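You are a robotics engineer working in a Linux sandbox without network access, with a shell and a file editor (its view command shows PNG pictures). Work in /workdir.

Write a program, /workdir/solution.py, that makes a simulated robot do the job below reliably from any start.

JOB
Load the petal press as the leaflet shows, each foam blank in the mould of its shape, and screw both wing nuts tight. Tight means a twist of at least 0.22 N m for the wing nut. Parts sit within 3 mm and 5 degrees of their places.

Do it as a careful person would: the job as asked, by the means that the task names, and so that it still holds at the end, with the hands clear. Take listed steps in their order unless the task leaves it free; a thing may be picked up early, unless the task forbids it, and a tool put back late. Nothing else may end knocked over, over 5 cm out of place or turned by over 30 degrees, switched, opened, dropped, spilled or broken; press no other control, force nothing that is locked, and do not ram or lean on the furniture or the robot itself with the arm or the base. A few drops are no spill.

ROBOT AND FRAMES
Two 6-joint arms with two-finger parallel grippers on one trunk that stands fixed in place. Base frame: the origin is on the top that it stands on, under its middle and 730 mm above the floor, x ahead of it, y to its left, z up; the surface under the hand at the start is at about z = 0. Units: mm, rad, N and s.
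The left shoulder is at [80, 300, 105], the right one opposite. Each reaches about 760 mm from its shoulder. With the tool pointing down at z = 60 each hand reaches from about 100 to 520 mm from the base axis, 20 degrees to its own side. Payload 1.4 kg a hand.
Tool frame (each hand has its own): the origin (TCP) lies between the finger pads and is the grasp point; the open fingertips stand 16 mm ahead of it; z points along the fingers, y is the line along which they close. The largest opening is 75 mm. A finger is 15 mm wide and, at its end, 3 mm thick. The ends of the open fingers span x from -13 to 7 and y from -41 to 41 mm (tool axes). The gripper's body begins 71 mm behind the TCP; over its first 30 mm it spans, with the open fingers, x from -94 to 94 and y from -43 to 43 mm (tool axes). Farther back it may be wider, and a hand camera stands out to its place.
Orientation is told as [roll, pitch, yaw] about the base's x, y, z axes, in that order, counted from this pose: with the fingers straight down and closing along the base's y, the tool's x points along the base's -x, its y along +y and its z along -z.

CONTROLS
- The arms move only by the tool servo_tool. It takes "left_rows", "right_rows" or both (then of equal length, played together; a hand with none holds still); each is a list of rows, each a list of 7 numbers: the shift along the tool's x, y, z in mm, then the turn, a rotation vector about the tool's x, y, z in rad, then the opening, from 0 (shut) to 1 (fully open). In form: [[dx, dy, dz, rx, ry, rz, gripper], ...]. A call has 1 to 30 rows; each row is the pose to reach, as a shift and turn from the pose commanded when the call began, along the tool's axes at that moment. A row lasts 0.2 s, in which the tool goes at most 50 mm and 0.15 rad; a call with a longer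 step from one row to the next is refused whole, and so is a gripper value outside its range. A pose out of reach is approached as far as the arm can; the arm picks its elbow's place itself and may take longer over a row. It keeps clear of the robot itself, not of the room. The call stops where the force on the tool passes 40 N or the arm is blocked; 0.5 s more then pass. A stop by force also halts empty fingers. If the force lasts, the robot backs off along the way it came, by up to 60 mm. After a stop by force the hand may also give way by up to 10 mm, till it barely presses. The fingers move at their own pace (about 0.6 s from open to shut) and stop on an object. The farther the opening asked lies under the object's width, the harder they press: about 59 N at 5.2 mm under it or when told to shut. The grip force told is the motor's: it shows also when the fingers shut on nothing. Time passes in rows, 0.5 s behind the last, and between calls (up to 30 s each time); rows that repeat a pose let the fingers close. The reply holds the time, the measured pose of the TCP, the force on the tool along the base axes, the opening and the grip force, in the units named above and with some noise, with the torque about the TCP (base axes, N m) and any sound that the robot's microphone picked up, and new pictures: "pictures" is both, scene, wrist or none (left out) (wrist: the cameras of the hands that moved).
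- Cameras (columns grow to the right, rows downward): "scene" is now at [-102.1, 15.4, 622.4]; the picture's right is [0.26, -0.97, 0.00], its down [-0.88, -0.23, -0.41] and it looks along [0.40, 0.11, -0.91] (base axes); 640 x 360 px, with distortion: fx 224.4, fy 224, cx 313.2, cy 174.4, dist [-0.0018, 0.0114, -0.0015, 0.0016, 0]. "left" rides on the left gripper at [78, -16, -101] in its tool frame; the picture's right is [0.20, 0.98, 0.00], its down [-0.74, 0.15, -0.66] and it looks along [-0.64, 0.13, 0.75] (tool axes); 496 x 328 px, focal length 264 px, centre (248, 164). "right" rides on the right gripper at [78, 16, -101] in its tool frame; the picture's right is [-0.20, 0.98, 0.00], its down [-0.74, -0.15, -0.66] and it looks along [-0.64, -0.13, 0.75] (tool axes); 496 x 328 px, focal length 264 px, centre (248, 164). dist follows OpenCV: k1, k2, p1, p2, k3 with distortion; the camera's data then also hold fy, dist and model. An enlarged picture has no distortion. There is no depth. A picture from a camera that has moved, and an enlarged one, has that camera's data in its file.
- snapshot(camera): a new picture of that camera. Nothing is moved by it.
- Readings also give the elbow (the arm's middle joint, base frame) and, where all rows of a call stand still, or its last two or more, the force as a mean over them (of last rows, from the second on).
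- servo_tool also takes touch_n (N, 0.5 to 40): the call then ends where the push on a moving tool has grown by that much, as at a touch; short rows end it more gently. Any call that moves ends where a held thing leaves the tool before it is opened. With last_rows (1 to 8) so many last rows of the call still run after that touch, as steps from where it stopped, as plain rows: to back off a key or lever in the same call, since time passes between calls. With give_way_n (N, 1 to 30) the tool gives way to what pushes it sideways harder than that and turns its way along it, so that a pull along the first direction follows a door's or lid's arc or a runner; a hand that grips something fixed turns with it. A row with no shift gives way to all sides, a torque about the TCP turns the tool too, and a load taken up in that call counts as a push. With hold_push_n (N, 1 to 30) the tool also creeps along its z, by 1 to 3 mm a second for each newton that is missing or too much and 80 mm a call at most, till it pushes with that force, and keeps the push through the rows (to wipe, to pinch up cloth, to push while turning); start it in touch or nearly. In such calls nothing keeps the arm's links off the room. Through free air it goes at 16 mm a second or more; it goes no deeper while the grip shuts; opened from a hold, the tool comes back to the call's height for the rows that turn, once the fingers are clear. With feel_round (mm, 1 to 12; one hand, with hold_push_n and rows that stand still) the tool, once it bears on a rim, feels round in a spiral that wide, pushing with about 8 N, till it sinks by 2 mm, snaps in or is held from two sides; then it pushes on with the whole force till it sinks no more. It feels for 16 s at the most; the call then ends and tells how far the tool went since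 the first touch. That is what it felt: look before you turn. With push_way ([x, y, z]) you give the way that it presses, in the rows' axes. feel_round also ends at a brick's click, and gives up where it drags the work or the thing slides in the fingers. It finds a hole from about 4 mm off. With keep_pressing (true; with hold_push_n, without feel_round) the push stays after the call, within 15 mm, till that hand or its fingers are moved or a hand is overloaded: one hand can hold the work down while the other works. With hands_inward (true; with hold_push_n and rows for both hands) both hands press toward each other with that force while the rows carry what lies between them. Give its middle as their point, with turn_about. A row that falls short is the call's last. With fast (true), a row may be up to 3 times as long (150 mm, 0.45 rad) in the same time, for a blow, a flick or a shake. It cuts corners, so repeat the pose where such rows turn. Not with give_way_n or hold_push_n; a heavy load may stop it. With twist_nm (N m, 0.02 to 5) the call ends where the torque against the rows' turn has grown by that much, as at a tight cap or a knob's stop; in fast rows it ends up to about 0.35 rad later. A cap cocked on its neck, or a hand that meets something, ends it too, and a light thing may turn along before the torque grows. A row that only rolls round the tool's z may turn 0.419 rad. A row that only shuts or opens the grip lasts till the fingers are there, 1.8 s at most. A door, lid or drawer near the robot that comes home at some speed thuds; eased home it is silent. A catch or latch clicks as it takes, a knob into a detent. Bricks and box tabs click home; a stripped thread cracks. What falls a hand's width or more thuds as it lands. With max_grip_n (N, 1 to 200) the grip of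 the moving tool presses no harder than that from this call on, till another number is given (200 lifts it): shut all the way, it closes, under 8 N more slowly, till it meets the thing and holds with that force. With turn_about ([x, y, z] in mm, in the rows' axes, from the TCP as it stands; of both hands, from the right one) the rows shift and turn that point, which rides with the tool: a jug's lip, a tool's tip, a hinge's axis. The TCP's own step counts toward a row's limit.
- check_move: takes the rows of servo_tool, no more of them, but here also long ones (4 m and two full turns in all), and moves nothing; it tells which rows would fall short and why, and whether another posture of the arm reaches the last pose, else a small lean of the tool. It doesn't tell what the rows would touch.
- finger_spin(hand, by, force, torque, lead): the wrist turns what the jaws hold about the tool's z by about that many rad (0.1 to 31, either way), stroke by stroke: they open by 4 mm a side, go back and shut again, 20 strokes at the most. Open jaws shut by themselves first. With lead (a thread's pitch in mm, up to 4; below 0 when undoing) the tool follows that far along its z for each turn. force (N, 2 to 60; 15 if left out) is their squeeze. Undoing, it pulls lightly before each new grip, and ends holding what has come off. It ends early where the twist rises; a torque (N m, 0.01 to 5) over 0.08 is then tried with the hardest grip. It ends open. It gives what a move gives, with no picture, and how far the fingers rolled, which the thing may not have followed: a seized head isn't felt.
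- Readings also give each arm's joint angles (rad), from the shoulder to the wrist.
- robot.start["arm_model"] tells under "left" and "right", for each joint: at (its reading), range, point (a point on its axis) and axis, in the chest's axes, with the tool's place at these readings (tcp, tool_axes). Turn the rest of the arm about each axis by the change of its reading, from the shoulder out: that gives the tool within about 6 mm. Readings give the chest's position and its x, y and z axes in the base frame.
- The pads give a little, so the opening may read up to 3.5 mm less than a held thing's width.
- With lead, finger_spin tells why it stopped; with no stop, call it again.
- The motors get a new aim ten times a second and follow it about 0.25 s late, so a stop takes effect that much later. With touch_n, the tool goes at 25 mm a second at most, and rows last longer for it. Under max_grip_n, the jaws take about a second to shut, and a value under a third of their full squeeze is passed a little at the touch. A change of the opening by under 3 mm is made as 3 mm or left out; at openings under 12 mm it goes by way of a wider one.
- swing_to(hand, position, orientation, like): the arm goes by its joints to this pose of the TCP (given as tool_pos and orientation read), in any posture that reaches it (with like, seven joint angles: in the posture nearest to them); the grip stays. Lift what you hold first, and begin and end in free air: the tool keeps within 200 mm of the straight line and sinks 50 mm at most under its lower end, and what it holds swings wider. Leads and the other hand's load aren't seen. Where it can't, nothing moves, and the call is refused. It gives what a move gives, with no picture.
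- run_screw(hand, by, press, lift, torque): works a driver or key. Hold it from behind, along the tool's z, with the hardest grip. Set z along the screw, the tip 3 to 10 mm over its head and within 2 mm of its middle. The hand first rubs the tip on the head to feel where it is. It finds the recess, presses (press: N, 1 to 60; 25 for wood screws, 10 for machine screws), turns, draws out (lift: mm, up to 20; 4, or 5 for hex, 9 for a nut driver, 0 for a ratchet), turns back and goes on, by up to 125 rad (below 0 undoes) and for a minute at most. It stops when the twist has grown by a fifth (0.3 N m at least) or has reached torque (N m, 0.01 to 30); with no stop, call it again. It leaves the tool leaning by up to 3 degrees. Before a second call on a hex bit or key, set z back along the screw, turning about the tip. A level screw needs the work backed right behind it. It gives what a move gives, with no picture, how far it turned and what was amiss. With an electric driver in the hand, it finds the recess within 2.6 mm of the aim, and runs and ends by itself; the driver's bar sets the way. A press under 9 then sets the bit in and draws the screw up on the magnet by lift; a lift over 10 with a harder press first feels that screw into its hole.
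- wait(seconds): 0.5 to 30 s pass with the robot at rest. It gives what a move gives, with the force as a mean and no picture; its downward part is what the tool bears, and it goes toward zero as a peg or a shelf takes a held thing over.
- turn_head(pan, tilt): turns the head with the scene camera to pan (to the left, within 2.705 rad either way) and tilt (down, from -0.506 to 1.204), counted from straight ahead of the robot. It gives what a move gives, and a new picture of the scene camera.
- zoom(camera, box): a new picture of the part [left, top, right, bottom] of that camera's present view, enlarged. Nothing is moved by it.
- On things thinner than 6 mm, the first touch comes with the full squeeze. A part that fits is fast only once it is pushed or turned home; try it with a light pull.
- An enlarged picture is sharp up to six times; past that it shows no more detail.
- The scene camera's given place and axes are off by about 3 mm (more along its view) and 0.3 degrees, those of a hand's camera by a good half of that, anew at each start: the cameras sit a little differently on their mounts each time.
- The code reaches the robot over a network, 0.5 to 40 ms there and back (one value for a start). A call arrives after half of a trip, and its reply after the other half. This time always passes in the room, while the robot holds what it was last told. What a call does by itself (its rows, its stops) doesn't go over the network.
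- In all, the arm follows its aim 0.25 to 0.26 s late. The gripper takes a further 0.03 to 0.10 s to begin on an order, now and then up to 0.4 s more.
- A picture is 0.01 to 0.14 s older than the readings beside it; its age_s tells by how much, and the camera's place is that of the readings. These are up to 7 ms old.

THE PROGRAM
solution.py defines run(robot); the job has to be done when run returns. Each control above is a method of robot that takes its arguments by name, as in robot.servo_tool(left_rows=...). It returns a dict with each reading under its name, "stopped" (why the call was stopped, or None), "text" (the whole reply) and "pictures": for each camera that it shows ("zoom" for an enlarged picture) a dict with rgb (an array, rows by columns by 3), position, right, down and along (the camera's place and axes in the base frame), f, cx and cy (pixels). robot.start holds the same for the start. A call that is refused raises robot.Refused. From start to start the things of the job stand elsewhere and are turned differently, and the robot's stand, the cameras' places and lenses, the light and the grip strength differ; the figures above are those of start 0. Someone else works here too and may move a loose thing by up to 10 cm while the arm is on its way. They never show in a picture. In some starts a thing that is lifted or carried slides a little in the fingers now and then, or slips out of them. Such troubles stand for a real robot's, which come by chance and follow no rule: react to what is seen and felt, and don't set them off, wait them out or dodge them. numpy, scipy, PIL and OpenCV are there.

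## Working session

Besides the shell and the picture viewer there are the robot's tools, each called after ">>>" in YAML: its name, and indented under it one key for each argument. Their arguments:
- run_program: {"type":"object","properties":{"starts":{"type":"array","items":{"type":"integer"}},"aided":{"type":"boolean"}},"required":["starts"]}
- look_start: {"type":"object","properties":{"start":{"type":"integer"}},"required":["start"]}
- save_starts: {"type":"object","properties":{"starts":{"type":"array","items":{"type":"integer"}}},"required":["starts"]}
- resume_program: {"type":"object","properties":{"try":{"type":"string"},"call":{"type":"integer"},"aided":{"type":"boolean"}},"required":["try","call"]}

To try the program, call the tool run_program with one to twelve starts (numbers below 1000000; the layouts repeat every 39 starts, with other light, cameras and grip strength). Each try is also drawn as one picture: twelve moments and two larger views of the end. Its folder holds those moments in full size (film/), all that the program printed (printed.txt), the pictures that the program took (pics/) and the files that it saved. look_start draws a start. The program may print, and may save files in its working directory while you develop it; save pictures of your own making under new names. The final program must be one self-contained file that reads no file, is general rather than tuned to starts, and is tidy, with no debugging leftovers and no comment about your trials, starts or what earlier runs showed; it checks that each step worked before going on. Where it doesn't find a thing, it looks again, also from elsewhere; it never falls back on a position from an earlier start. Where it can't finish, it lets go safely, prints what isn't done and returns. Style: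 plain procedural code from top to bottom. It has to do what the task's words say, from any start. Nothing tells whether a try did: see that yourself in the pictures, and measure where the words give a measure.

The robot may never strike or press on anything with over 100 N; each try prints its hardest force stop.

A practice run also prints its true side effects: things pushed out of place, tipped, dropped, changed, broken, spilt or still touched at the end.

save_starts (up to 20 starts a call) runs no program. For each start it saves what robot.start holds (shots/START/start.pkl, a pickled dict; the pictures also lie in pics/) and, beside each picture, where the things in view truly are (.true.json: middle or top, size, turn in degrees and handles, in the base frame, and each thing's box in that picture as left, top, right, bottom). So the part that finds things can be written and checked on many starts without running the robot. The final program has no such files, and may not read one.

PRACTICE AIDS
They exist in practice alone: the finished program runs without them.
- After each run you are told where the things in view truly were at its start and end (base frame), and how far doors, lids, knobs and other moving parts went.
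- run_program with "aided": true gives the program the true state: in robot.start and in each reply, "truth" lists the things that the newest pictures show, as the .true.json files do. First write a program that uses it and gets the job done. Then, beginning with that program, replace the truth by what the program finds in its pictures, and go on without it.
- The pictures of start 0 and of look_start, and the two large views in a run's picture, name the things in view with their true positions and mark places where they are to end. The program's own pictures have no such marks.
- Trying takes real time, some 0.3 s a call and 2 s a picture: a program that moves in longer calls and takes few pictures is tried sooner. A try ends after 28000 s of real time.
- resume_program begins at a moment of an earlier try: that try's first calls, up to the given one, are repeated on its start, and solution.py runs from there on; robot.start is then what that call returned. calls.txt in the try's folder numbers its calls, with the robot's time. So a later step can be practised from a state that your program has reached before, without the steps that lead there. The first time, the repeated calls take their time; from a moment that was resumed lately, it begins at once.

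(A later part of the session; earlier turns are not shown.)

```bash
cd /workdir && cat src/8_job.py src/9_run.py
```

```text
# ---------------------------------------------------------------- loading the press

def in_press(name):
    """A thing's pose in the frame of the press's base."""
    return inv(thing_pose("base")) @ thing_pose(name)


def look_at_press(hand, name, *others):
    """Measures the held thing and the press together. A plate hides much from the hand, so the head looks too."""
    loosen(name, spread(0.3, 0.1, 0.3, 0.2, 0.5, 0.2))
    view, close = snapshot(hand), close_up(hand, name)
    if not observe(close or view, name) and not look_at_load(hand, name):
        raise Setback(f"the {name} doesn't show in the fingers")
    seen = [observe(view, each) for each in ("base", *others)]
    if False in seen and True not in seen:
        find_press(hand)
        raise Setback("the press isn't where it was")
    if kind_of(name) == "plate":
        close = zoom("scene", apply(thing_pose(name), SHAPES[name].points * (1.1, 1.5, -3)))
        observe(close, name, 0.65)
    observe(close, "base", 0.65)
    show_rel(name, "base")  #D


def find_press(hand):
    """Looks for the press round where it was, with this hand's camera and then with the head's."""
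    loosen("base", spread(30, 30, 0, 0, 0, 5))
    if observe(snapshot(hand), "base"):
        return True
    loosen("base", spread(40, 40, 0, 0, 0, 5))
    for each in HANDS:
        park(each)
    return observe(zoom("scene", apply(thing_pose("base"), SHAPES["base"].points * (2, 3, 1))), "base")


def hold_over(hand, name, target, seat, drop, reach):
    """Brings a held thing to where sinking by drop will bring it to its seat on the target.
    reach is how far from the thing's middle its fit matters."""
    tolerance = spread(0.5, 0.5, 2 if drop else 1.2, 1.5, 1.5, min(0.5 / reach / DEG, 8))
    for _ in range(4):
        point = held_pose(name)[:3, 3]
        goal = pose((0, 0, drop) - sinking_drift(hand, point, drop)) @ thing_pose(target) @ seat @ inv(held_pose(name))
        align(hand, goal, point, tolerance)
        look_at_press(hand, name, *{target} - {"base"})
        off = between(thing_pose(target) @ seat, thing_pose(name))
        off[:3] += (thing_pose(target) @ seat)[:3, :3].T @ sinking_drift(hand, point, off[2] if drop else 0)
        print("   off", fmt(off))  #D
        if norm(off[:2]) + reach * abs(off[5]) < 0.85 and off[2] > -1.2:
            break


def bring_to_press(hand, name, seat):
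    """Carries a thing to a little above the studs, beside its seat where it would hide them."""
    top = shift(z=STUD_TOP - seat[2, 3]) @ seat
    aside = np.array([0, -3 * MOUNT[hand][1, 3], 0]) * (kind_of(name) == "plate")
    approach(hand, shift(z=4) @ thing_pose("base") @ top @ inv(held_pose(name)), 18, aside, -1.3 * aside)
    look_at_press(hand, name)
    return top


def slide_on(hand, name, seat):
    """Threads a held thing on the studs and lowers it to its seat, given in the base's frame.
    After two misses it is aimed a little nearer or farther, as the camera is least sure along its line of sight."""
    above, plate = bring_to_press(hand, name, seat), kind_of(name) == "plate"
    line = (above - inv(thing_pose("base")) @ tool_pose(hand) @ MOUNT[hand])[:3, 3] * (1, 1, 0)
    for offset in (0, 0, 1, -1, 2, -2):
        top = pose(offset * (0.7 if plate else 1.5) * line / norm(line)) @ above
        straight(hand, shift(z=10) @ thing_pose("base") @ top @ inv(held_pose(name)), 20, hold=0)
        straight(hand, shift(z=5) @ thing_pose("base") @ top @ inv(held_pose(name)))
        hold_over(hand, name, "base", top, 5, STUD_X if plate else 1)
        sink(hand, in_press(name)[2, 3] - STUD_TOP + (10 if plate else 8))
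        loosen(name, spread(1, 0.2, 1, 0.5, 3, 0.3))
        loosen("base", spread(0.3, 0.3, 0, 0, 0, 0.2))
        look_at_press(hand, name)
        show_rel(name, "base")  #D
        if apply(in_press(name), np.array([(-STUD_X, 0, 0), (STUD_X, 0, 0)]) * plate)[:, 2].max() < STUD_TOP - 3:
            break
    else:
        raise Setback(f"the {name} won't go on the studs")
    goal = thing_pose("base") @ seat @ inv(held_pose(name))
    if in_press(name)[2, 3] > seat[2, 3] + 12:
        straight(hand, shift(z=6) @ goal, 10, learn=False)
    straight(hand, shift(z=-1.5) @ goal, 4, learn=False)
    show_rel(name, "base")  #D
    release(hand, name, "base")
    loosen("base", spread(2, 2, 0, 0, 0, 1))


def lay_in(hand, name, mould, seat):
    """Lets a held blank down into the mould's hollow, with the fingertips kept out of it."""
    bring_to_press(hand, name, seat)
    over = turn(z=np.pi * (np.cos(heading(inv(in_press(mould)) @ seat)) < 0)) @ shift(z=PLATE_H)
    approach(hand, thing_pose(mould) @ over @ inv(held_pose(name)), 30)
    look_at_press(hand, name, mould)
    tips = apply(inv(held_pose(name)), [(-5, 0, FINGERTIP), (6, 0, FINGERTIP)])[:, 2].min()
    over = over @ shift(z=1.8 - min(tips, 0))
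    straight(hand, shift(z=2) @ thing_pose(mould) @ over @ inv(held_pose(name)), 8)
    hold_over(hand, name, mould, over, 0, 0.6 * BLANKS[name][0])
    show_rel(name, mould)  #D
    release(hand, name, "base")
    if S.arms[hand].opening < open_width(name) - 4:  # the fingers are caught in the hollow
        set_grip(hand, grip_width(name) - 4, 3)
        rise(hand, 8, 4)
        set_grip(hand, open_width(name), 3)


def tones_at(view, image, name, points):
    """The tones of a picture at these points of the base frame, and which of them no other thing hides."""
    points = apply(inv(eye_pose(view)), points)
    shown = in_picture(view, project(view, points))
    for body, T in blockers_for(view, name):
        shown &= ~hidden(body, inv(T)[:3, 3], apply(inv(T), points), 1.5)
    return tones(sample(image, project(view, points))), shown


def covers_last(view, name):
    """Whether a plate's own colour shows where that of the part before it in the stack would show without it."""
    plain = cv2.erode(blurred(view, 0.5), np.ones((5, 5)))  # without the white veins of the covers
    patch = apply(thing_pose(name), list(product(range(-24, 25, 2), range(-9, 10), [4])))
    shades, shown = tones_at(view, plain, name, patch)
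    own, last = (np.array(COLOURS[colour_of(each)][0][:2]) for each in (name, STACK[STACK.index(name) - 1]))
    shares = (shades[shown, :2] - table_map([view]).grey[:2] - last) @ (own - last) / norm(own - last) ** 2
    print("   colour", name, shown.mean(), np.median(np.r_[shares, 0]))  #D
    return shown.mean() > 0.3 and np.median(shares) > 0.5


def shows_at(hand, name, seat, leeway):
    """Whether a thing shows on the studs at its seat, give or take a leeway in height; a nut may stand at any turn.
    If not, the thing is forgotten."""
    nut = kind_of(name) == "nut"
    sigma = spread(0.7, 0.7, leeway, 1, 1, 10 if nut else 0.5)
    set_thing(name, seat, sigma, "base")
    view = close_up(hand, name) or snapshot(hand)
    press_seen = observe(view, "base")
    if nut:
        press, blockers = inv(eye_pose(view)) @ thing_pose("base"), blockers_for(view, name)
        prior = np.diag(sigma ** 2 + (1, 1, 1, 0, 0, 0))
        seat = max((seat @ turn(z=yaw * DEG) for yaw in range(0, 180, 30)),
                   key=lambda T: fit(view, SHAPES[name], press @ T, prior, blockers).merit)
        set_thing(name, seat, sigma, "base")
    seen, found = observe(view, name), in_press(name)
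    show_rel(name, "base")  #D
    height = np.clip(found[2, 3], NUT_SEAT, THREAD_TOP) if nut else seat[2, 3]
    seat = shift(*seat[:2, 3], height) @ turn(z=heading(found))
    if seen and norm((found - seat)[:3, 3]) < 3.5 and (kind_of(name) != "plate" or covers_last(view, name)):
        set_thing(name, seat, spread(0.6, 0.6, 0.5, 0.1, 0.1, 3 if nut else 0.5), "base")
        return True
    del S.things[name]
    if press_seen is False:
        find_press(hand)
    return False


def overhang(view, name, mould, margin):
    """The area of the mould's top on which a blank's colour shows more than a margin outside its place.
    Infinite if the colour doesn't show in the hollow, None if too much is hidden."""
    grid = np.array(list(product(np.arange(-55, 55, 0.5), np.arange(-27, 27, 0.5), [PLATE_H])))
    beyond = outside(SHAPES[name], grid - (0, 0, PLATE_H - BLANK_H / 2))
    shades, shown = tones_at(view, blurred(view, 0.5), name, apply(thing_pose(mould), grid))
    band = (beyond > margin) & (beyond < 6)
    if shown[band].mean() < 0.5:
        return None
    inner, outer = (np.median(shades[shown & part], axis=0) for part in (beyond < -1, beyond > 5))
    contrast = inner - outer
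    shares = (shades[shown & band] - outer) * contrast
    like = shares[:, :2].sum(axis=1) > 0.5 * norm(contrast[:2]) ** 2
    like &= shares[:, 2] > 0.25 * contrast[2] ** 2  # a shadow has the hue of the white blank, but not its brightness
    print(f"   overhang {name} shown {shown[band].mean():.2f} contrast {norm(contrast[:2]):.2f} {contrast[2]:.2f} margin {margin:.2f} area {like.sum() / 4}")  #D
    return like.sum() / 4 if norm(contrast[:2]) > 0.4 else np.inf


def lies_in(hand, name, mould):
    """Looks from where the hand is and from both sides whether a blank lies in its hollow and not on the rim.
    If not, the blank is forgotten. Blur is given more room each time that a blank has had to be seen to."""
    S.things.pop(name, None)
    loosen(mould, spread(0.7, 0.7, 0, 0, 0, 0.3))
    areas, target = [], apply(thing_pose(mould), (0, 0, PLATE_H))
    margin, limit = min(2 + 0.15 * S.rejected.count(name), 3), max(15, 6 * S.rejected.count(name))
    postures = sorted(viewpoints(hand, target, 200) + viewpoints(hand, target, 240),
                      key=lambda q: (tool_at(hand, q) @ MOUNT[hand])[:3, 2] @ thing_pose(mould)[:3, 1])
    for q in [None] + postures[:1] + postures[-1:]:
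        if q is not None:
            travel(hand, q, hold=3)
        view = zoom(hand, apply(thing_pose(mould), 1.1 * SHAPES[mould].points)) or snapshot(hand)
        if observe(view, "base") is False:
            find_press(hand)
        elif observe(view, mould):
            area = overhang(view, name, mould, margin)
            areas += [] if area is None else [area]
        if max(areas, default=0) > limit:
            break
    if len(areas) < min(2, len(postures) + 1) or max(areas) > limit:
        S.rejected.append(name)
        return False
    set_thing(name, in_press(mould) @ shift(z=PLATE_H - HOLLOW), spread(0.6, 0.6, 0.5, 0.1, 0.1, 1), "base")
    return True


def is_in_place(hand, name, seat, mould=None):
    """Looks whether a thing is in its place in the press: from where the hand is, and then from elsewhere."""
    if mould:
        return lies_in(hand, name, mould)
    if shows_at(hand, name, seat, 3):
        return True
    for q in viewpoints(hand, (thing_pose("base") @ seat)[:3, 3], 210)[::-5][:2]:
        travel(hand, q, hold=3)
        if shows_at(hand, name, seat, 3):
            return True
    return False


def load(name, seat, mould):
    """Fetches a thing, puts it in the press and looks whether it is there."""
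    base, kind, here = thing_pose("base"), kind_of(name), thing_pose(name)
    if S.things[name].holder not in HANDS and norm((in_press(name) - seat)[:3, 3] * (1, 1, 0.5)) < 8:
        if is_in_place(nearer_hand(here), name, seat, mould):
            return
        if mould:  # a blank that has missed the hollow lies on the mould's top
            set_thing(name, shift(*here[:2, 3], (base @ seat)[2, 3]) @ turn(z=heading(here)), spread(3, 3, 1, 1, 1, 5))
        else:
            set_thing(name, here, spread(3, 3, 3, 3, 3, 5))
    seats = [base @ seat @ turn(z=yaw * DEG) for yaw in range(0, 180, 15 if kind == "nut" else 180)]
    over_studs = STUD_TOP + 8 - seat[2, 3]
    hand, place = fetch(name, seats, (6, 30) if mould else (6 * (kind == "washer"), over_studs / 2, over_studs))
    seat = inv(base) @ place
    with suppress(Slip):  # it may have fallen into place
        lay_in(hand, name, mould, seat) if mould else slide_on(hand, name, seat)
    rise(hand, 30 if mould else max(STUD_TOP + 10 - seat[2, 3], 30))
    if not is_in_place(hand, name, seat, mould):
        raise Setback(f"the {name} isn't in its place")


# ---------------------------------------------------------------- screwing a nut down

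FORK_GAP, FORK_LIFT = 24, 22  # the fingers stand on both sides of the hub and push the wings


def fork_frame(fork):
    """The tool's axes at the nut's middle, leaning outward, before the roll."""
    centre = apply(thing_pose(fork.nut), (0, 0, 12))
    return pose(centre, (0, 0, np.arctan2(*(centre - ARM_FOOT[fork.hand])[1::-1]))) @ turn(y=-fork.lean) @ DOWN


def fork_pose(fork, roll, lift=0):
    return shift(z=lift) @ fork_frame(fork) @ turn(z=roll) @ turn(y=-fork.dip) @ shift(4, 0, 8 - FINGERTIP)


def fork_roll(fork, across):
    """The roll at which the fingers stand apart along this direction."""
    x, y = np.linalg.solve(fork_frame(fork)[:2, :2], across[:2])
    return np.arctan2(-x, y)


def plan_fork(name):
    """The hand that can best turn a nut, how it leans, how it dips its camera, and its first and last roll."""
    best, fork = np.inf, None
    for hand, lean, dip, span, middle in product(HANDS, range(-10, 31, 5), (0, 8, 16), (208, 196), (0, -4, 4, -8, 8)):
        cost = abs(lean) / 5 + dip / 8 + (208 - span) / 4
        option = SimpleNamespace(nut=name, hand=hand, lean=lean * DEG, dip=dip * DEG,
                                 first=(middle - span / 2) * DEG, last=(middle + span / 2) * DEG)
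        rolls = np.linspace(option.first, option.last, 9)
        if cost < best:
            poses = [fork_pose(option, roll, lift) for lift in (FORK_LIFT, -7) for roll in rolls]
            cost += strain(hand, poses, FORK_GAP, [])
        if cost < best:
            best, fork = cost, option
    print("   fork", round(best, 1), fork and (fork.hand, np.array([fork.lean, fork.dip, fork.first, fork.last]) / DEG))  #D
    if fork is None:
        raise Setback(f"the {name} is out of reach")
    return fork


def press_home(fork):
    """Turns on in small steps and measures the twist. True once that is well above what counts as tight;
    the readings hold friction and noise, so the fewer of them there are, the higher they have to be."""
    hand, twists = fork.hand, []
    for roll in np.arange(fork_roll(fork, tool_pose(hand)[:3, 1]), fork.last, 1.5 * DEG):
        if not drive(hand, [joints_for(hand, fork_pose(fork, roll))], hold=3, learn=False):
            return False
        print(f"   twist {roll / DEG:.0f} {forces(hand)}")  #D
        twists.append(S.reply[hand + "_wrist_torque"][2])
        if any(np.mean(twists[-count:]) > 2.3 * TIGHT + 0.3 / count for count in range(1, len(twists) + 1)):
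            return True
    return False


def screw(name):
    """Runs a nut down in half turns, lifting the fork over its wings to go back, and makes it tight."""
    fork = plan_fork(name)
    hand = fork.hand

    def sweep(start, end, lift, step, **options):
        rolls = np.linspace(start, end, 2 + int(abs(end - start) / step))
        return drive(hand, [joints_for(hand, fork_pose(fork, roll, lift)) for roll in rolls], 1, **options)

    def roll_at_wings():
        earliest = fork.first - 30 * DEG
        return max((fork_roll(fork, thing_pose(name)[:3, 0]) - earliest) % np.pi + earliest, fork.first)

    S.arms[hand].grip = FORK_GAP / FULL_OPENING
    travel(hand, joints_for(hand, fork_pose(fork, roll_at_wings(), FORK_LIFT)))
    seat = in_press(name)
    for _ in range(24):
        if not shows_at(hand, name, seat, 0.6):
            if not is_in_place(hand, name, seat):
                raise Setback(f"the {name} doesn't show on its stud")
            travel(hand, joints_for(hand, fork_pose(fork, roll_at_wings(), FORK_LIFT)))
        start, low = roll_at_wings(), in_press(name)[2, 3] < NUT_SEAT + 3
        print(f"   stroke start {start / DEG:.0f} z {in_press(name)[2, 3]:.1f}")  #D
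        sweep(fork_roll(fork, tool_pose(hand)[:3, 1]), start, FORK_LIFT, 0.135)
        straight(hand, fork_pose(fork, start), 8, learn=False)
        set_grip(hand, 0 if low else FORK_GAP - 3.5)  # a loose fork would ride over the wings of a stiff nut
        free = sweep(start, fork.last, 0, 0.06 if low else 0.1, twist_nm=TIGHT)
        tight = not free and low and press_home(fork)
        end = fork_roll(fork, tool_pose(hand)[:3, 1])
        set_grip(hand, FORK_GAP)
        sweep(end, end - 15 * DEG, 0, 0.12)
        straight(hand, fork_pose(fork, end - 15 * DEG, FORK_LIFT), 12, learn=False)
        loosen("base", spread(0.5, 0.5, 0, 0, 0, 0.4) * (6 if low else 1))
        print(f"   stroke end {end / DEG:.0f} free {free} tight {tight}")  #D
        if tight:
            return
        seat = shift(z=-PITCH / 2 * free) @ in_press(name)
    raise Setback(f"the {name} doesn't get tight")


# ---------------------------------------------------------------- the job

TRIES = 12  # for each step


def begin(robot):
    """Finds the kit and learns the errors of both arms."""
    S.robot, S.reply = robot, robot.start
    start_arms()
    start_filter()
    S.lenses = {hand: as_view(hand, robot.start["pictures"][hand]) for hand in HANDS}
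    S.lenses["scene"] = as_view("scene", take_reply(robot.turn_head(pan=0.15, tilt=1.05))["pictures"]["scene"])
    first = next(head_maps())[0]
    note_leaflet(first)
    for name in SHAPES:
        recognise(first, "scene", name)
    note_ground(first)
    note_pedestals()
    for hand in HANDS:
        persist(calibrate, "base", hand)
    if apply(inv(thing_pose("base")), ARM_FOOT[nearer_hand(thing_pose("base"))])[0] > 0:  # the far stud comes first
        turn_anchor("base", turn(z=np.pi))
    find(*(name for name in SHAPES if name not in S.things))
    note_pedestals()


def steps():
    """The leaflet's steps: each thing with its seat in the base's frame and, for a blank, its mould."""
    level = BASE_H
    for colour, blank in LAYERS:
        yield colour + " mould", shift(z=level), None
        yield blank, shift(z=level + PLATE_H), colour + " mould"
        yield colour + " cover", shift(z=level + PLATE_H), None
        level += 2 * PLATE_H
    yield "bar", shift(z=level), None
    for kind, height in (("washer", level + BAR_H), ("nut", THREAD_TOP)):
        yield kind + " 1", shift(STUD_X, 0, height), None
        yield kind + " 2", shift(-STUD_X, 0, height), None


def do_step(name, seat, mould):
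    if S.things[name].holder != "base":
        load(name, seat, mould)
    if kind_of(name) == "nut":
        screw(name)


def persist(step, name, *details):
    """Does a step with a thing, beginning it again after each setback. Every other try begins with empty hands,
    and the later ones of these with a new search, as something else may have been taken for the thing."""
    for attempt in range(TRIES):
        try:
            for hand in HANDS if attempt % 2 == 0 else ():
                set_aside(hand)
            doubt = attempt % 2 == 0 and attempt > 3
            if (name not in S.things or doubt and not S.things[name].holder) and not find(name, hands_first=doubt):
                raise Setback(f"the {name} isn't to be found")
            return step(name, *details)
        except (Setback, S.robot.Refused) as setback:
            if attempt == TRIES - 1:
                raise
            print("! setback:", setback)  #D
            print("Trying again:", setback)


def run(robot):
    undone = list(steps())
    try:
        begin(robot)
        while undone:
            checkpoint(undone[0][0].replace(" ", "_"))  #D
            print("STEP", undone[0][0])  #D
            persist(do_step, *undone[0])
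            del undone[0]
    except (Setback, robot.Refused) as trouble:
        print("Giving up:", trouble)
    for hand in HANDS:
        try:
            set_aside(hand)
            park(hand)
        except (Setback, robot.Refused) as trouble:
            print(f"The {hand} hand may not be clear:", trouble)
    if undone:
        print("Not done (not in place, or not tight):", ", ".join(name for name, _, _ in undone))
    else:
        print("The press is loaded and both wing nuts are tight.")
```

```bash
cd /workdir && cat src/4_vision.py src/5_motion.py
```

```text
# ---------------------------------------------------------------- fitting models to pictures

NO_FIT = SimpleNamespace(quality=0.0, merit=-np.inf)


def as_view(camera, picture):
    given = frame(picture["position"], picture["right"], picture["down"], picture["along"])
    given[:3, :3] = Rotation.from_matrix(given[:3, :3]).as_matrix()
    return SimpleNamespace(camera=camera, given=given, rgb=picture["rgb"], f=picture["f"], blurred={},
                           centre=np.array([picture["cx"], picture["cy"]]), size=np.array(picture["rgb"].shape[1::-1]))


def project(view, points):
    """Pixels of points in the camera's frame."""
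    return view.centre + view.f * points[..., :2] / np.maximum(points[..., 2:], 1)


def in_picture(view, pixels, margin=3):
    return ((pixels > margin) & (pixels < view.size - margin)).all(axis=-1)


def snapshot(hand):
    return as_view(hand, S.robot.snapshot(camera=hand)["pictures"][hand])


def zoom(camera, points):
    """An enlarged picture that holds these points of the base frame, or None if they are out of view."""
    lens = S.lenses[camera]
    pixels = project(lens, apply(inv(eye_pose(lens)), points))
    if not in_picture(lens, pixels.mean(axis=0), -10):
        return None
    low, high = pixels.min(axis=0), pixels.max(axis=0)
    half = lens.size / 2 * np.clip(((high - low + 8) / lens.size).max(), 1 / (6 if camera == "scene" else 2.2), 1)
    middle = np.clip((low + high) / 2, half, lens.size - half)
    corners = [int(v) for v in (*np.ceil(middle - half), *np.floor(middle + half))]
    return as_view(camera, S.robot.zoom(camera=camera, box=corners)["pictures"]["zoom"])


def blurred(view, sigma):
    if sigma not in view.blurred:
        view.blurred[sigma] = cv2.GaussianBlur(view.rgb.astype(np.float32), (0, 0), sigma)
    return view.blurred[sigma]


def sample(image, pixels):
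    grid = (pixels - 0.5).astype(np.float32).reshape(len(pixels), -1, 2)
    values = cv2.remap(image, grid[..., 0], grid[..., 1], cv2.INTER_LINEAR, borderMode=cv2.BORDER_REPLICATE)
    return values.reshape(pixels.shape[:-1] + image.shape[2:])


def blockers_for(view, name):
    """The shapes that may hide a thing, each with its pose in the camera's frame."""
    sunk = shift(z=-2 * (name in BLANKS))  # the moulds' shapes have no hollows
    found = [(shape_of(other), sunk @ thing_pose(other)) for other in S.things if other != name]
    for hand in HANDS:
        opening = round(S.arms[hand].opening)
        if hand != view.camera:
            found += [(hand_shape(hand, opening), tool_pose(hand)), (arm_shape(hand, S.arms[hand].q), np.eye(4))]
        else:
            found += [(HAND_BODY, tool_pose(hand))] + [(finger_shape(opening), tool_pose(hand))] * (name != "fingers")
    back = inv(eye_pose(view))
    return [(body, back @ T) for body, T in found]


def visible_edges(view, body, Z, blockers):
    """The edge points of a shape at pose Z in the camera's frame that show, and whether each is on its outline."""
    eye, E = inv(Z)[:3, 3], body.edges
    facing = [((eye - E[:, :3]) * E[:, k:k + 3]).sum(axis=1) > 0 for k in (6, 9)]
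    on_outline = facing[0] != facing[1]
    sharp = (E[:, 6:9] * E[:, 9:12]).sum(axis=1) < 0.5
    k = np.flatnonzero((on_outline | facing[0] & sharp) & (apply(Z, E[:, :3])[:, 2] > 20))
    k = k[in_picture(view, project(view, apply(Z, E[k, :3])))]
    k = k[~hidden(body, eye, E[k, :3], -0.3)]
    for other, B in blockers:
        k = k[~hidden(other, inv(B)[:3, 3], apply(inv(B) @ Z, E[k, :3]), 0.3)]
    return E[k], on_outline[k]


def edge_pixels(view, edges, Z):
    """The pixels of edge points, their outward normals in the picture, and how the pixels move with the pose."""
    points = apply(Z, edges[:, :3])
    pixels = project(view, points)
    lens = np.zeros((len(points), 2, 3))
    lens[:, 0, 0] = lens[:, 1, 1] = 1
    lens[:, :, 2] = -points[:, :2] / points[:, 2:]
    G = lens @ Z[:3, :3] * (view.f / points[:, 2])[:, None, None]
    tangent = np.einsum("nij,nj->ni", G, edges[:, 3:6])
    normal = tangent[:, ::-1] * (1, -1) / np.maximum(norm(tangent), 1e-9)[:, None]
    outward = np.einsum("ni,nij,nj->n", normal, G, edges[:, 6:9] + edges[:, 9:12])
    motion = np.concatenate([G, np.cross(edges[:, None, :3], G)], 2)
    return pixels, normal * np.where(outward < 0, -1, 1)[:, None], motion


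def nearest_edges(view, pixels, normals, reach):
    """How far along each normal the likeliest edge lies, and how clear it is (0 to 1)."""
    steps = np.arange(-np.ceil(reach) - 1.5, np.ceil(reach) + 1.6, 0.5)
    line = pixels[:, None] + steps[:, None] * normals[:, None]
    aside = normals[:, None, ::-1] * (1, -1)
    colours = sum(sample(blurred(view, 0.7), line + k * aside) for k in (-1, 0, 1)) / 3
    slope, steps = norm(colours[:, 2:] - colours[:, :-2]), steps[2:-2]
    before, here, after = slope[:, :-2], slope[:, 1:-1], slope[:, 2:]
    likely = ((here >= before) & (here > after) & (here > 2)) * np.sqrt(here) * np.exp(-(steps / reach) ** 2)
    best = np.arange(len(pixels)), likely.argmax(axis=1)
    a, b, c = before[best], here[best], after[best]
    offsets = steps[best[1]] + 0.25 * np.clip((a - c) / np.minimum(a - 2 * b + c, -1e-6), -1, 1)
    faint = np.minimum(36, 0.3 * (colours.mean(axis=(1, 2)) + 15))  # in the shade, fainter edges count
    return offsets, (likely[best] > 0) * b ** 2 / (b ** 2 + faint)


def edge_maps(view, sigma):
    """For eight directions of the normal, how clear an edge there is near each pixel."""
    dx, dy = (cv2.Sobel(blurred(view, 1.0), cv2.CV_32F, *order) / 8 for order in ((1, 0), (0, 1)))
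    slopes = [norm(dx * np.cos(a) + dy * np.sin(a)) for a in np.arange(8) * np.pi / 8]
    clear = [np.maximum(slopes[k] - slopes[k - 4], 0) ** 2 for k in range(8)]
    size = np.ones((2 * round(sigma) + 1,) * 2)
    return np.array([cv2.GaussianBlur(cv2.dilate(c / (c + 40), size), (0, 0), sigma) for c in clear])


def likely_starts(view, edges, weights, Z, prior):
    """Changes of the pose Z, drawn from the prior, that lay the edges on edges of the picture."""
    pixels, normals, G = edge_pixels(view, edges, Z)
    doubt = np.median(np.sqrt(np.einsum("nij,jk,nik->n", G, prior, G)))
    starts = np.zeros((1, 6))
    if doubt < 2:
        return starts
    few = slice(None, None, 1 + len(edges) // 160)
    bins = np.round(np.arctan2(normals[few, 1], normals[few, 0]) * 8 / np.pi).astype(int) % 8
    root, random = np.linalg.cholesky(prior), np.random.default_rng(0)
    for width in (1.3, 0.4, 0.15):
        draws = np.vstack([starts, (starts[:, None] + width * random.normal(size=(len(starts), 3000 // len(starts), 6)))
                          .reshape(-1, 6)])
        moved = pixels[few] + np.einsum("nij,mj->mni", G[few], draws @ root.T)
        u, v = np.moveaxis(np.clip(moved, 0, view.size - 1).astype(int), -1, 0)
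        maps = edge_maps(view, np.clip(doubt * width / 8, 0.7, 4))
        scores = maps[bins, v, u] @ weights[few] / weights[few].sum() - 0.004 * (draws ** 2).sum(axis=1)
        chosen = []
        while len(chosen) < (20 if width > 0.2 else 5) and scores.max() > -1:
            chosen.append(scores.argmax())
            scores[np.abs(moved[:, ::8] - moved[chosen[-1], ::8]).max(axis=(1, 2)) < 2 + doubt * width / 4] = -1
        starts = draws[chosen]
    return np.vstack([np.zeros(6), starts @ root.T])


def refine(view, body, Z, prior, blockers, d):
    """Fits the edges from the change d of the pose Z on; blur may swell or shrink the outline a little."""
    stiffness = block_diag(np.linalg.inv(prior), 1 / 0.35 ** 2)
    for reach in (6, 4, 3, 2, 1.5, 1.5):
        if reach in (6, 2):
            edges, on_outline = visible_edges(view, body, nudge(Z, d), blockers)
            if len(edges) < 8:
                return NO_FIT
            weights = np.where(on_outline, 1, 0.5)
        pixels, normals, G = edge_pixels(view, edges, nudge(Z, d))
        offsets, clear = nearest_edges(view, pixels, normals, reach)
        J, change = np.c_[np.einsum("ni,nij->nj", normals, G), on_outline], np.zeros(7)
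        for scale in np.geomspace(reach, max(0.6, reach / 4), 5):
            w = 0.5 * weights * clear / (1 + ((offsets - J @ change) / scale) ** 2) ** 2
            H = (J.T * w) @ J
            change = np.linalg.solve(H + stiffness, (J.T * w) @ offsets - stiffness[:, :6] @ d)
        d = between(Z, nudge(nudge(Z, d), change[:6]))
    quality = np.average(clear / (1 + (offsets - J @ change) ** 4), weights=weights)
    information = H[:6, :6] - np.outer(H[6, :6], H[6, :6]) / (H[6, 6] + stiffness[6, 6])
    return SimpleNamespace(d=d, information=information, pull=(stiffness[:6, :6] + information) @ d, quality=quality,
                           count=len(edges),  #D
                           merit=quality - 0.004 * d @ stiffness[:6, :6] @ d)


def fit(view, body, Z, prior, blockers):
    edges, on_outline = visible_edges(view, body, Z, blockers)
    if len(edges) < 8:
        return NO_FIT
    starts = likely_starts(view, edges, np.where(on_outline, 1, 0.5), Z, prior)
    return max((refine(view, body, Z, prior, blockers, d) for d in starts), key=lambda f: f.merit)


def stray(name):
    """How far a thing may have got from where it is thought to be: by a knock, or by sliding in the fingers."""
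    if S.things[name].holder not in HANDS:
        tilt = 15 if not S.things[name].holder and has_fallen(name, thing_pose(name)) else 0.5
        return spread(4, 4, 1, tilt, tilt, 2.5)
    return spread(4, 3, 4, 18, 18, 18) if kind_of(name) == "nut" else spread(9, 1, 4, 2, 13, 4)


def observe(view, name, least=0.55):
    """Fits a thing, or the camera's own fingers, in a picture just taken, and learns from it.
    True if it is there, False if it isn't, None if too little of it would show."""
    if view is None:
        return None
    if name == "fingers":
        body, target = finger_shape(S.arms[view.camera].opening), lambda x: tool_pose(view.camera, x)
    else:
        body, target = shape_of(name), lambda x: thing_pose(name, x)

    def relative(x):
        return inv(eye_pose(view, x)) @ target(x)

    J = pose_jacobian(relative, name, view.camera)
    floor = np.diag(spread(0.25, 0.25, 0.3, 0.15, 0.15, 0.1) ** 2)
    Z, prior, blockers = relative(S.x), J @ S.P @ J.T + floor, blockers_for(view, name)
    shown = len(visible_edges(view, body, Z, blockers)[0])
    well_shown = shown > min(0.2 * len(body.edges), 110)
    if shown < 16:
        print(f"   fit {view.camera} {name}: only {shown}")  #D
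        return None
    found = fit(view, body, Z, prior, blockers)
    if found.quality < 0.72 and well_shown and name != "fingers":
        wider = fit(view, body, Z, 4 * prior + np.diag(stray(name) ** 2), blockers)
        found = wider if wider.merit > found.merit + 0.1 else found
    if found.quality < least:
        debug_fit(view, name, body, Z, found, 0)  #D
        return False if well_shown else None
    d = np.linalg.solve(np.linalg.inv(prior) + found.information, found.pull)
    surprise = d @ np.linalg.solve(prior, d)
    debug_fit(view, name, body, Z, found, surprise)  #D
    if surprise > 20 and not well_shown:
        return None
    if surprise > 20 and view.camera != "scene":
        loosen(view.camera + " play", 2 * PLAY)
    if surprise > 50 and name != "fingers":
        loosen(name, np.abs(found.d) * ((1, 1, 0, 0, 0, 1) if name == "base" else 1))
    update(J, found.information, found.pull, floor)
    return True


# ---------------------------------------------------------------- moving the arms

FRICTION = np.array([0.42, 1.15, 1.15, 0.92, 0.62, 0.6]) * DEG  # how far each joint trails its aim, to begin with
JOINT_SCATTER = np.array([0.18, 0.3, 0.3, 0.12, 0.08, 0.1]) * DEG  # how far a small step of each may miss
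ROW_MM, ROW_RAD = 47.0, 0.14


def start_arms():
    S.arms, S.pedestals, S.mishaps, S.misses, S.shoves, S.rejected = {}, {}, [], [], [], []
    S.fixtures = [(MAST, pose())] + [(PILLAR, pose(foot)) for foot in ARM_FOOT.values()]
    for hand in HANDS:
        T = read_pose(S.robot.start, hand)
        S.arms[hand] = SimpleNamespace(q=backward(hand, T), aim=backward(hand, T), grip=1.0, opening=FULL_OPENING,
                                       lag={-1: -FRICTION, 1: FRICTION.copy()}, boost=np.full(6, 0.25 * DEG),
                                       slack=np.zeros(6), holding=0.0)


def take_reply(reply):
    S.reply = reply
    for hand in HANDS:
        note_joints(hand, backward(hand, read_pose(reply, hand)))
        S.arms[hand].opening = float(np.clip(reply[hand + "_width"], 0, FULL_OPENING))
    return reply


def check_load(hand, stopped):
    """A thing that has left the fingers is forgotten, to be looked for anew."""
    name = carried(hand)
    if name and (S.arms[hand].opening < 0.6 * S.arms[hand].holding or "left the" in (stopped or "")):
        print("! slip", name, tool_pose(hand)[:3, 3])  #D
        del S.things[name]
        set_grip(hand, open_width(name), 3, max_grip_n=200)
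        raise Slip(f"the {name} has slipped out of the fingers")


def rows_needed(hand, a, b, speed=1.0):
    poses = [forward(hand, a + (b - a) * s) for s in np.linspace(0, 1, 5)]
    steps = np.array([between(A, B) for A, B in zip(poses, poses[1:])])
    return max(1, int(np.ceil(4 * max(norm(steps[:, :3]).max() / ROW_MM, norm(steps[:, 3:]).max() / ROW_RAD) / speed)))


def joint_line(hand, a, b, speed=1.0):
    count = rows_needed(hand, a, b, speed)
    return [a + (b - a) * (k + 1) / count for k in range(count)]


def regain_aim(hand):
    """The robot's aim isn't read and is lost at a stop; aiming at the present pose makes it known."""
    S.arms[hand].aim = S.arms[hand].q
    try:
        take_reply(S.robot.swing_to(hand=hand, position=[float(v) for v in S.reply[hand + "_tool_pos"]],
                                    orientation=[float(v) for v in S.reply[hand + "_orientation"]]))
    except S.robot.Refused:
        pass


def send(hand, aims, **options):
    """Plays these joint aims, one to a row where the steps allow it. False if the call was stopped."""
    arm, aims = S.arms[hand], list(np.clip(aims, JOINT_LOW + 0.002, JOINT_HIGH - 0.002))
    while aims:
        if S.reply[hand + "_wrist_torque"][2] > 2 * options.get("twist_nm", np.inf):
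            return False  # the robot's own stop only sees what the twist grows by within one call
        rows = [row for a, b in zip([arm.aim] + aims, aims) for row in joint_line(hand, a, b)]
        rows, aims, origin = rows[:20], rows[20:], forward(hand, arm.aim)
        steps = [[*between(origin, forward(hand, row)).tolist(), arm.grip] for row in rows]
        reply = take_reply(S.robot.servo_tool(**{hand + "_rows": steps}, **options))
        arm.aim = rows[-1]
        if "out of reach" in reply["text"]:
            print("   SHORT", reply["text"].split("\n")[0][:200], arm.q / DEG)  #D
            S.mishaps.append((hand, tool_at(hand, arm.aim)))
        if reply["stopped"] or "out of reach" in reply["text"]:
            print("   STOPPED", reply["stopped"], hand, forces(hand), arm.q / DEG, rows[0] / DEG, rows[-1] / DEG)  #D
            regain_aim(hand)
        check_load(hand, reply["stopped"])
        if "left the" in (reply["stopped"] or ""):  # with nothing held, something has only brushed past the fingers
            aims = rows[min(norm(np.array(rows) - arm.q).argmin() + 1, len(rows) - 1):] + aims
        elif reply["stopped"]:
            return False
    return True


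def drive(hand, path, hold=2, learn=True, **options):
    """Takes the joints along a path of readings. Each aim leads by what friction will hold the joint back."""
    arm = S.arms[hand]
    q, way, run_up, aims = arm.q, np.zeros(6), np.zeros(6), []
    for goal in path:
        change = np.where(np.abs(goal - q) > 0.06 * DEG, goal - q, 0)
        run_up = np.where(change * way < 0, 0, run_up) + np.abs(change)
        way, q = np.where(change != 0, np.sign(change), way), q + change
        aims.append(q + np.select([way < 0, way > 0], [arm.lag[-1], arm.lag[1]], (arm.lag[-1] + arm.lag[1]) / 2))
    if not send(hand, aims + aims[-1:] * hold, **options):
        return False
    if learn and hold >= 2:
        free = (aims[-1] > JOINT_LOW) & (aims[-1] < JOINT_HIGH) & (run_up > 0.5 * DEG)
        miss = np.clip(q - arm.q, -0.6 * DEG, 0.6 * DEG) * free
        for side in (-1, 1):
            lag = arm.lag[side] + miss * np.where(way == side, 0.7, -0.2)
            arm.lag[side] = np.clip(lag, side * FRICTION - 0.9 * DEG, side * FRICTION + 0.9 * DEG)
    return True


def set_grip(hand, opening, rows=2, **options):
    S.arms[hand].grip = float(np.clip(opening / FULL_OPENING, 0, 1))
    return send(hand, [S.arms[hand].aim] * rows, **options)


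def pulse(hand, change):
    """Shifts joints by fractions of a degree: a short push beyond their friction, then an aim at rest."""
    arm = S.arms[hand]
    start, way = arm.q, np.sign(change)
    middle = start + (arm.lag[-1] + arm.lag[1]) / 2
    push = np.abs(change) / 0.6 + (arm.lag[1] - arm.lag[-1]) / 2 + arm.boost
    done = send(hand, [middle + way * push] + [middle + change] * 2)
    arm.boost = np.clip(arm.boost + 0.6 * way * (start + change - arm.q), -0.3 * DEG, 1.2 * DEG)
    return done


def align(hand, goal, point, tolerance, tries=14):
    """Brings the tool to its goal within a tolerance at a point that it carries, along the base's axes.
    Each try moves only the joints that promise the least error. Gives what is left, in tolerances."""
    arm = S.arms[hand]

    def error(q):
        T = tool_at(hand, q)
        turned = Rotation.from_matrix(T[:3, :3] @ goal[:3, :3].T).as_rotvec()
        return np.r_[apply(T, point) - apply(goal, point), turned] / tolerance

    for attempt in range(tries):
        e = error(arm.q)
        if norm(e) < 1:
            break
        if attempt == 7:
            regain_aim(hand)
        J = np.transpose([(error(arm.q + 1e-5 * d) - e) / 1e-5 for d in np.eye(6)])
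        options = []
        for chosen in list(product((0, 1), repeat=6))[1:]:
            change = -np.linalg.lstsq(J * chosen, e, rcond=None)[0] * chosen
            scatter = np.minimum(JOINT_SCATTER + 0.2 * np.abs(change), 0.35 * DEG) * chosen
            beyond = np.maximum(1.5 * DEG - joint_room(arm.q + change), 0) / DEG
            options.append((norm(e + J @ change) ** 2 + 0.5 * (norm(J.T) ** 2) @ scatter ** 2 + 20 * beyond, change))
        change = min(options, key=lambda option: option[0])[1]
        if norm(e + J @ change) > max(norm(e) - 0.07, 0.5) and joint_room(arm.q) > DEG:
            break
        before = arm.q  #D
        if not (pulse(hand, change) if np.abs(change).max() < 0.7 * DEG else drive(hand, [arm.q + change])):
            break
        print("     try", fmt(e * tolerance), change / DEG, (arm.q - before) / DEG)  #D
    print("   align", attempt, fmt(error(arm.q) * tolerance))  #D
    return norm(error(arm.q))


def straight(hand, goal, step=12.0, **options):
    """Moves the tool along a straight line, step mm to a row."""
    start = tool_pose(hand)
    d = between(start, goal)
    count = max(1, int(np.ceil(max(norm(d[:3]) / step, norm(d[3:]) / 0.1))))
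    path = [joints_for(hand, nudge(start, d * (k + 1) / count)) for k in range(count)]
    return drive(hand, [np.clip(q, JOINT_LOW, JOINT_HIGH) for q in path], **options)


def sink(hand, depth):
    """Lowers the tool by the shoulder alone, so that the other joints keep their places."""
    q = S.arms[hand].q
    rate = (forward(hand, q + (0, 1e-4, 0, 0, 0, 0)) - forward(hand, q))[2, 3] / 1e-4
    return drive(hand, [q - np.array([0, depth / rate, 0, 0, 0, 0]) * k / 3 for k in (1, 2, 3)], learn=False)


def sinking_drift(hand, point, depth):
    """How far a point of the tool moves sideways while the shoulder lowers it."""
    here, there = (apply(forward(hand, S.arms[hand].q + (0, d, 0, 0, 0, 0)), point) for d in (0, 1e-4))
    return (there - here) * (1, 1, 0) * depth / (here - there)[2]


# ---------------------------------------------------------------- keeping clear

PARKED = np.array([0, -0.65, 1.5, 0.1, 0, 0])  # leaning back, out of the head camera's view
MAST_FOOT = shape([prism(oval(58, 58, corners=8), 0, 25, 15)])
MAST = shape([prism(oval(42, 42, corners=8), 0, 600, 30), prism(oval(60, 60, corners=8), 0, 60, 15)])
WRIST = shape([prism(oval(42, 42, corners=8), -42, 42, 30)])
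PILLAR = shape([prism(oval(66, 66, corners=12), 0, 200, 20), box((-39, 37), (-103, 103), (0, 74), 15)])
LEAFLET = shape([solid([(x, y, z) for x, z in ((15, 0), (280, 0), (280, 275), (210, 275)) for y in (-225, 225)], 15)])


def placed(body, T):
    points = apply(T, body.corners)
    return SimpleNamespace(body=body, T=T, low=points.min(axis=0), high=points.max(axis=0))


def limbs(hand, q, opening):
    """A hand and its arm at these joint readings: their shapes, each with its pose."""
    return [(hand_shape(hand, round(opening)), tool_at(hand, q)), (arm_shape(hand, q), pose())]


def obstacles(hand=None, ignored=None):
    """What there is to keep clear of. For a hand, that takes in the other one if it is holding something out."""
    found = [(SHAPES[name], thing_pose(name)) for name, thing in S.things.items()
             if name != ignored and thing.holder not in HANDS]
    found += [pedestal for name, pedestal in S.pedestals.items() if name != ignored]
    other = other_hand(hand)
    if hand and carried(other):
        found += limbs(other, S.arms[other].q, S.arms[other].opening)
        found += [(SHAPES[name], thing_pose(name)) for name in {carried(other)} - {ignored}]
    return [placed(*item) for item in found + S.fixtures]


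def room(body, T, world):
    """The distance of a shape from the nearest obstacle, 30 mm at the most."""
    it = placed(body, T)
    near = [each for each in world if np.maximum(each.low - it.high, it.low - each.high).max() < 30]
    return min([30.0] + [gap(body, T, each.body, each.T) for each in near])


def carried(hand):
    return next((name for name, thing in S.things.items() if thing.holder == hand), None)


def clearance(hand, q, world):
    """The distance of the hand, its wrist and its load from the obstacles and the table."""
    T, name = tool_at(hand, q), carried(hand)
    bodies = [(hand_shape(hand, round(S.arms[hand].opening)), T)]
    bodies += [(SHAPES[name], T @ held_pose(name))] if name else []
    bodies += [(WRIST, pose(point)) for point in arm_points(hand, q)[2:]]
    return min(min(room(body, B, world), apply(B, body.corners)[:, 2].min() - 6) for body, B in bodies)


def leaning_joints(hand, T, most=90):
    """The joints for a tool pose, with the tool leaning outward as far as is needed to reach it."""
    outward = np.arctan2(*(T[:3, 3] - ARM_FOOT[hand])[1::-1])
    for lean in np.arange(0, most + 1, 4) * DEG:
        leaning = pose(T[:3, 3], lean * np.array([np.sin(outward), -np.cos(outward), 0]))
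        q = joints_for(hand, leaning @ frame((0, 0, 0), *T[:3, :3].T))
        if joint_room(q) > 2 * DEG:
            return q
    return None


def is_parked(hand):
    return np.abs(S.arms[hand].q - PARKED).max() < 0.1


def park(hand):
    if not is_parked(hand):
        travel(hand, PARKED, hold=1)


def waypoints(hand, q, world):
    """Postures by which to leave or reach this one: above it, behind it and at random round it."""
    T, random = tool_at(hand, q), np.random.default_rng(0)
    poses = [shift(z=rise) @ T for rise in (25, 60, 110, 170, 230, 300)] + [T @ shift(z=-back) for back in (40, 90)]
    poses += [pose(step) @ T @ turn(*lean)
              for step, lean in zip(random.normal((0, 0, 90), 55, (14, 3)), random.normal(0, 0.2, (14, 3)))]
    found = [leaning_joints(hand, each) for each in poses if each[2, 3] < 420]
    return [each for each in found if each is not None and clearance(hand, each, world) > 4]


def route(hand, goal):
    """The rows of the shortest way to these joint readings that keeps clear of everything, or as clear as can be."""
    world, stops = obstacles(hand), [S.arms[hand].q, goal]
    ends = [(forward(hand, q)[:3, 3], clearance(hand, q, world)) for q in stops]

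    def check(a, b):
        """The least clearance on a leg, and its price for what it lacks; near the ends less is asked."""
        line, k, least, lack = joint_line(hand, a, b, 0.1), 0, 30, 0
        while k < len(line) and lack < 100:
            have, place = clearance(hand, line[k], world), forward(hand, line[k])[:3, 3]
            wanted = min(28, *(clear + 0.2 * norm(place - end) for end, clear in ends)) - 3
            least, lack = min(least, have), max(lack, wanted - have + 10 * max(min(wanted, 5) - have, 0))
            k += max(1, int(have / 6))
        return least, 0.2 * lack

    checked = dict.fromkeys([(0, 1), (1, 0)], check(*stops))
    if checked[0, 1][1] > 0:
        stops += waypoints(hand, stops[0], world) + waypoints(hand, goal, world) + [HOME - (0, 0.4, 0, 0.5, 0, 0)]
    cost = 0.2 + norm((np.array(stops)[:, None] - stops) * (1.5, 1.5, 1.5, 1, 1, 0.7))
    cost[0, 1] = cost[1, 0] = cost[0, 1] + checked[0, 1][1]
    while True:
        following, legs = dijkstra(cost, indices=1, return_predecessors=True)[1], []
        while not legs or legs[-1][1] != 1:
            here = legs[-1][1] if legs else 0
            legs.append((here, following[here]))
        fresh = [leg for leg in legs if leg not in checked]
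        if not fresh:
            break
        for a, b in fresh:
            checked[a, b] = checked[b, a] = check(stops[a], stops[b])
            cost[a, b] = cost[b, a] = cost[a, b] + checked[a, b][1]
        if len(checked) > 1000:
            cost += [[0 if (a, b) in checked else 1000 for a in range(len(cost))] for b in range(len(cost))]
    print(f"   travel {hand} legs={len(legs)} checks={len(checked) // 2} margin={-max(checked[leg][1] for leg in legs) / 0.2:.0f} least {min(checked[leg][0] for leg in legs):.0f} ends {ends[0][1]:.0f} {ends[1][1]:.0f}")  #D
    speeds = np.interp([checked[leg][0] for leg in legs], (8, 24), (0.35, 0.9))
    return [q for (a, b), speed in zip(legs, speeds) for q in joint_line(hand, stops[a], stops[b], speed) + [stops[b]]]


def travel(hand, goal, hold=2):
    if goal is not PARKED and not carried(other_hand(hand)):
        park(other_hand(hand))
    regain_aim(hand)
    if not drive(hand, route(hand, goal)[:-1], hold) and not (goal is PARKED and is_parked(hand)):
        raise Setback(f"the {hand} arm was stopped on its way")
```

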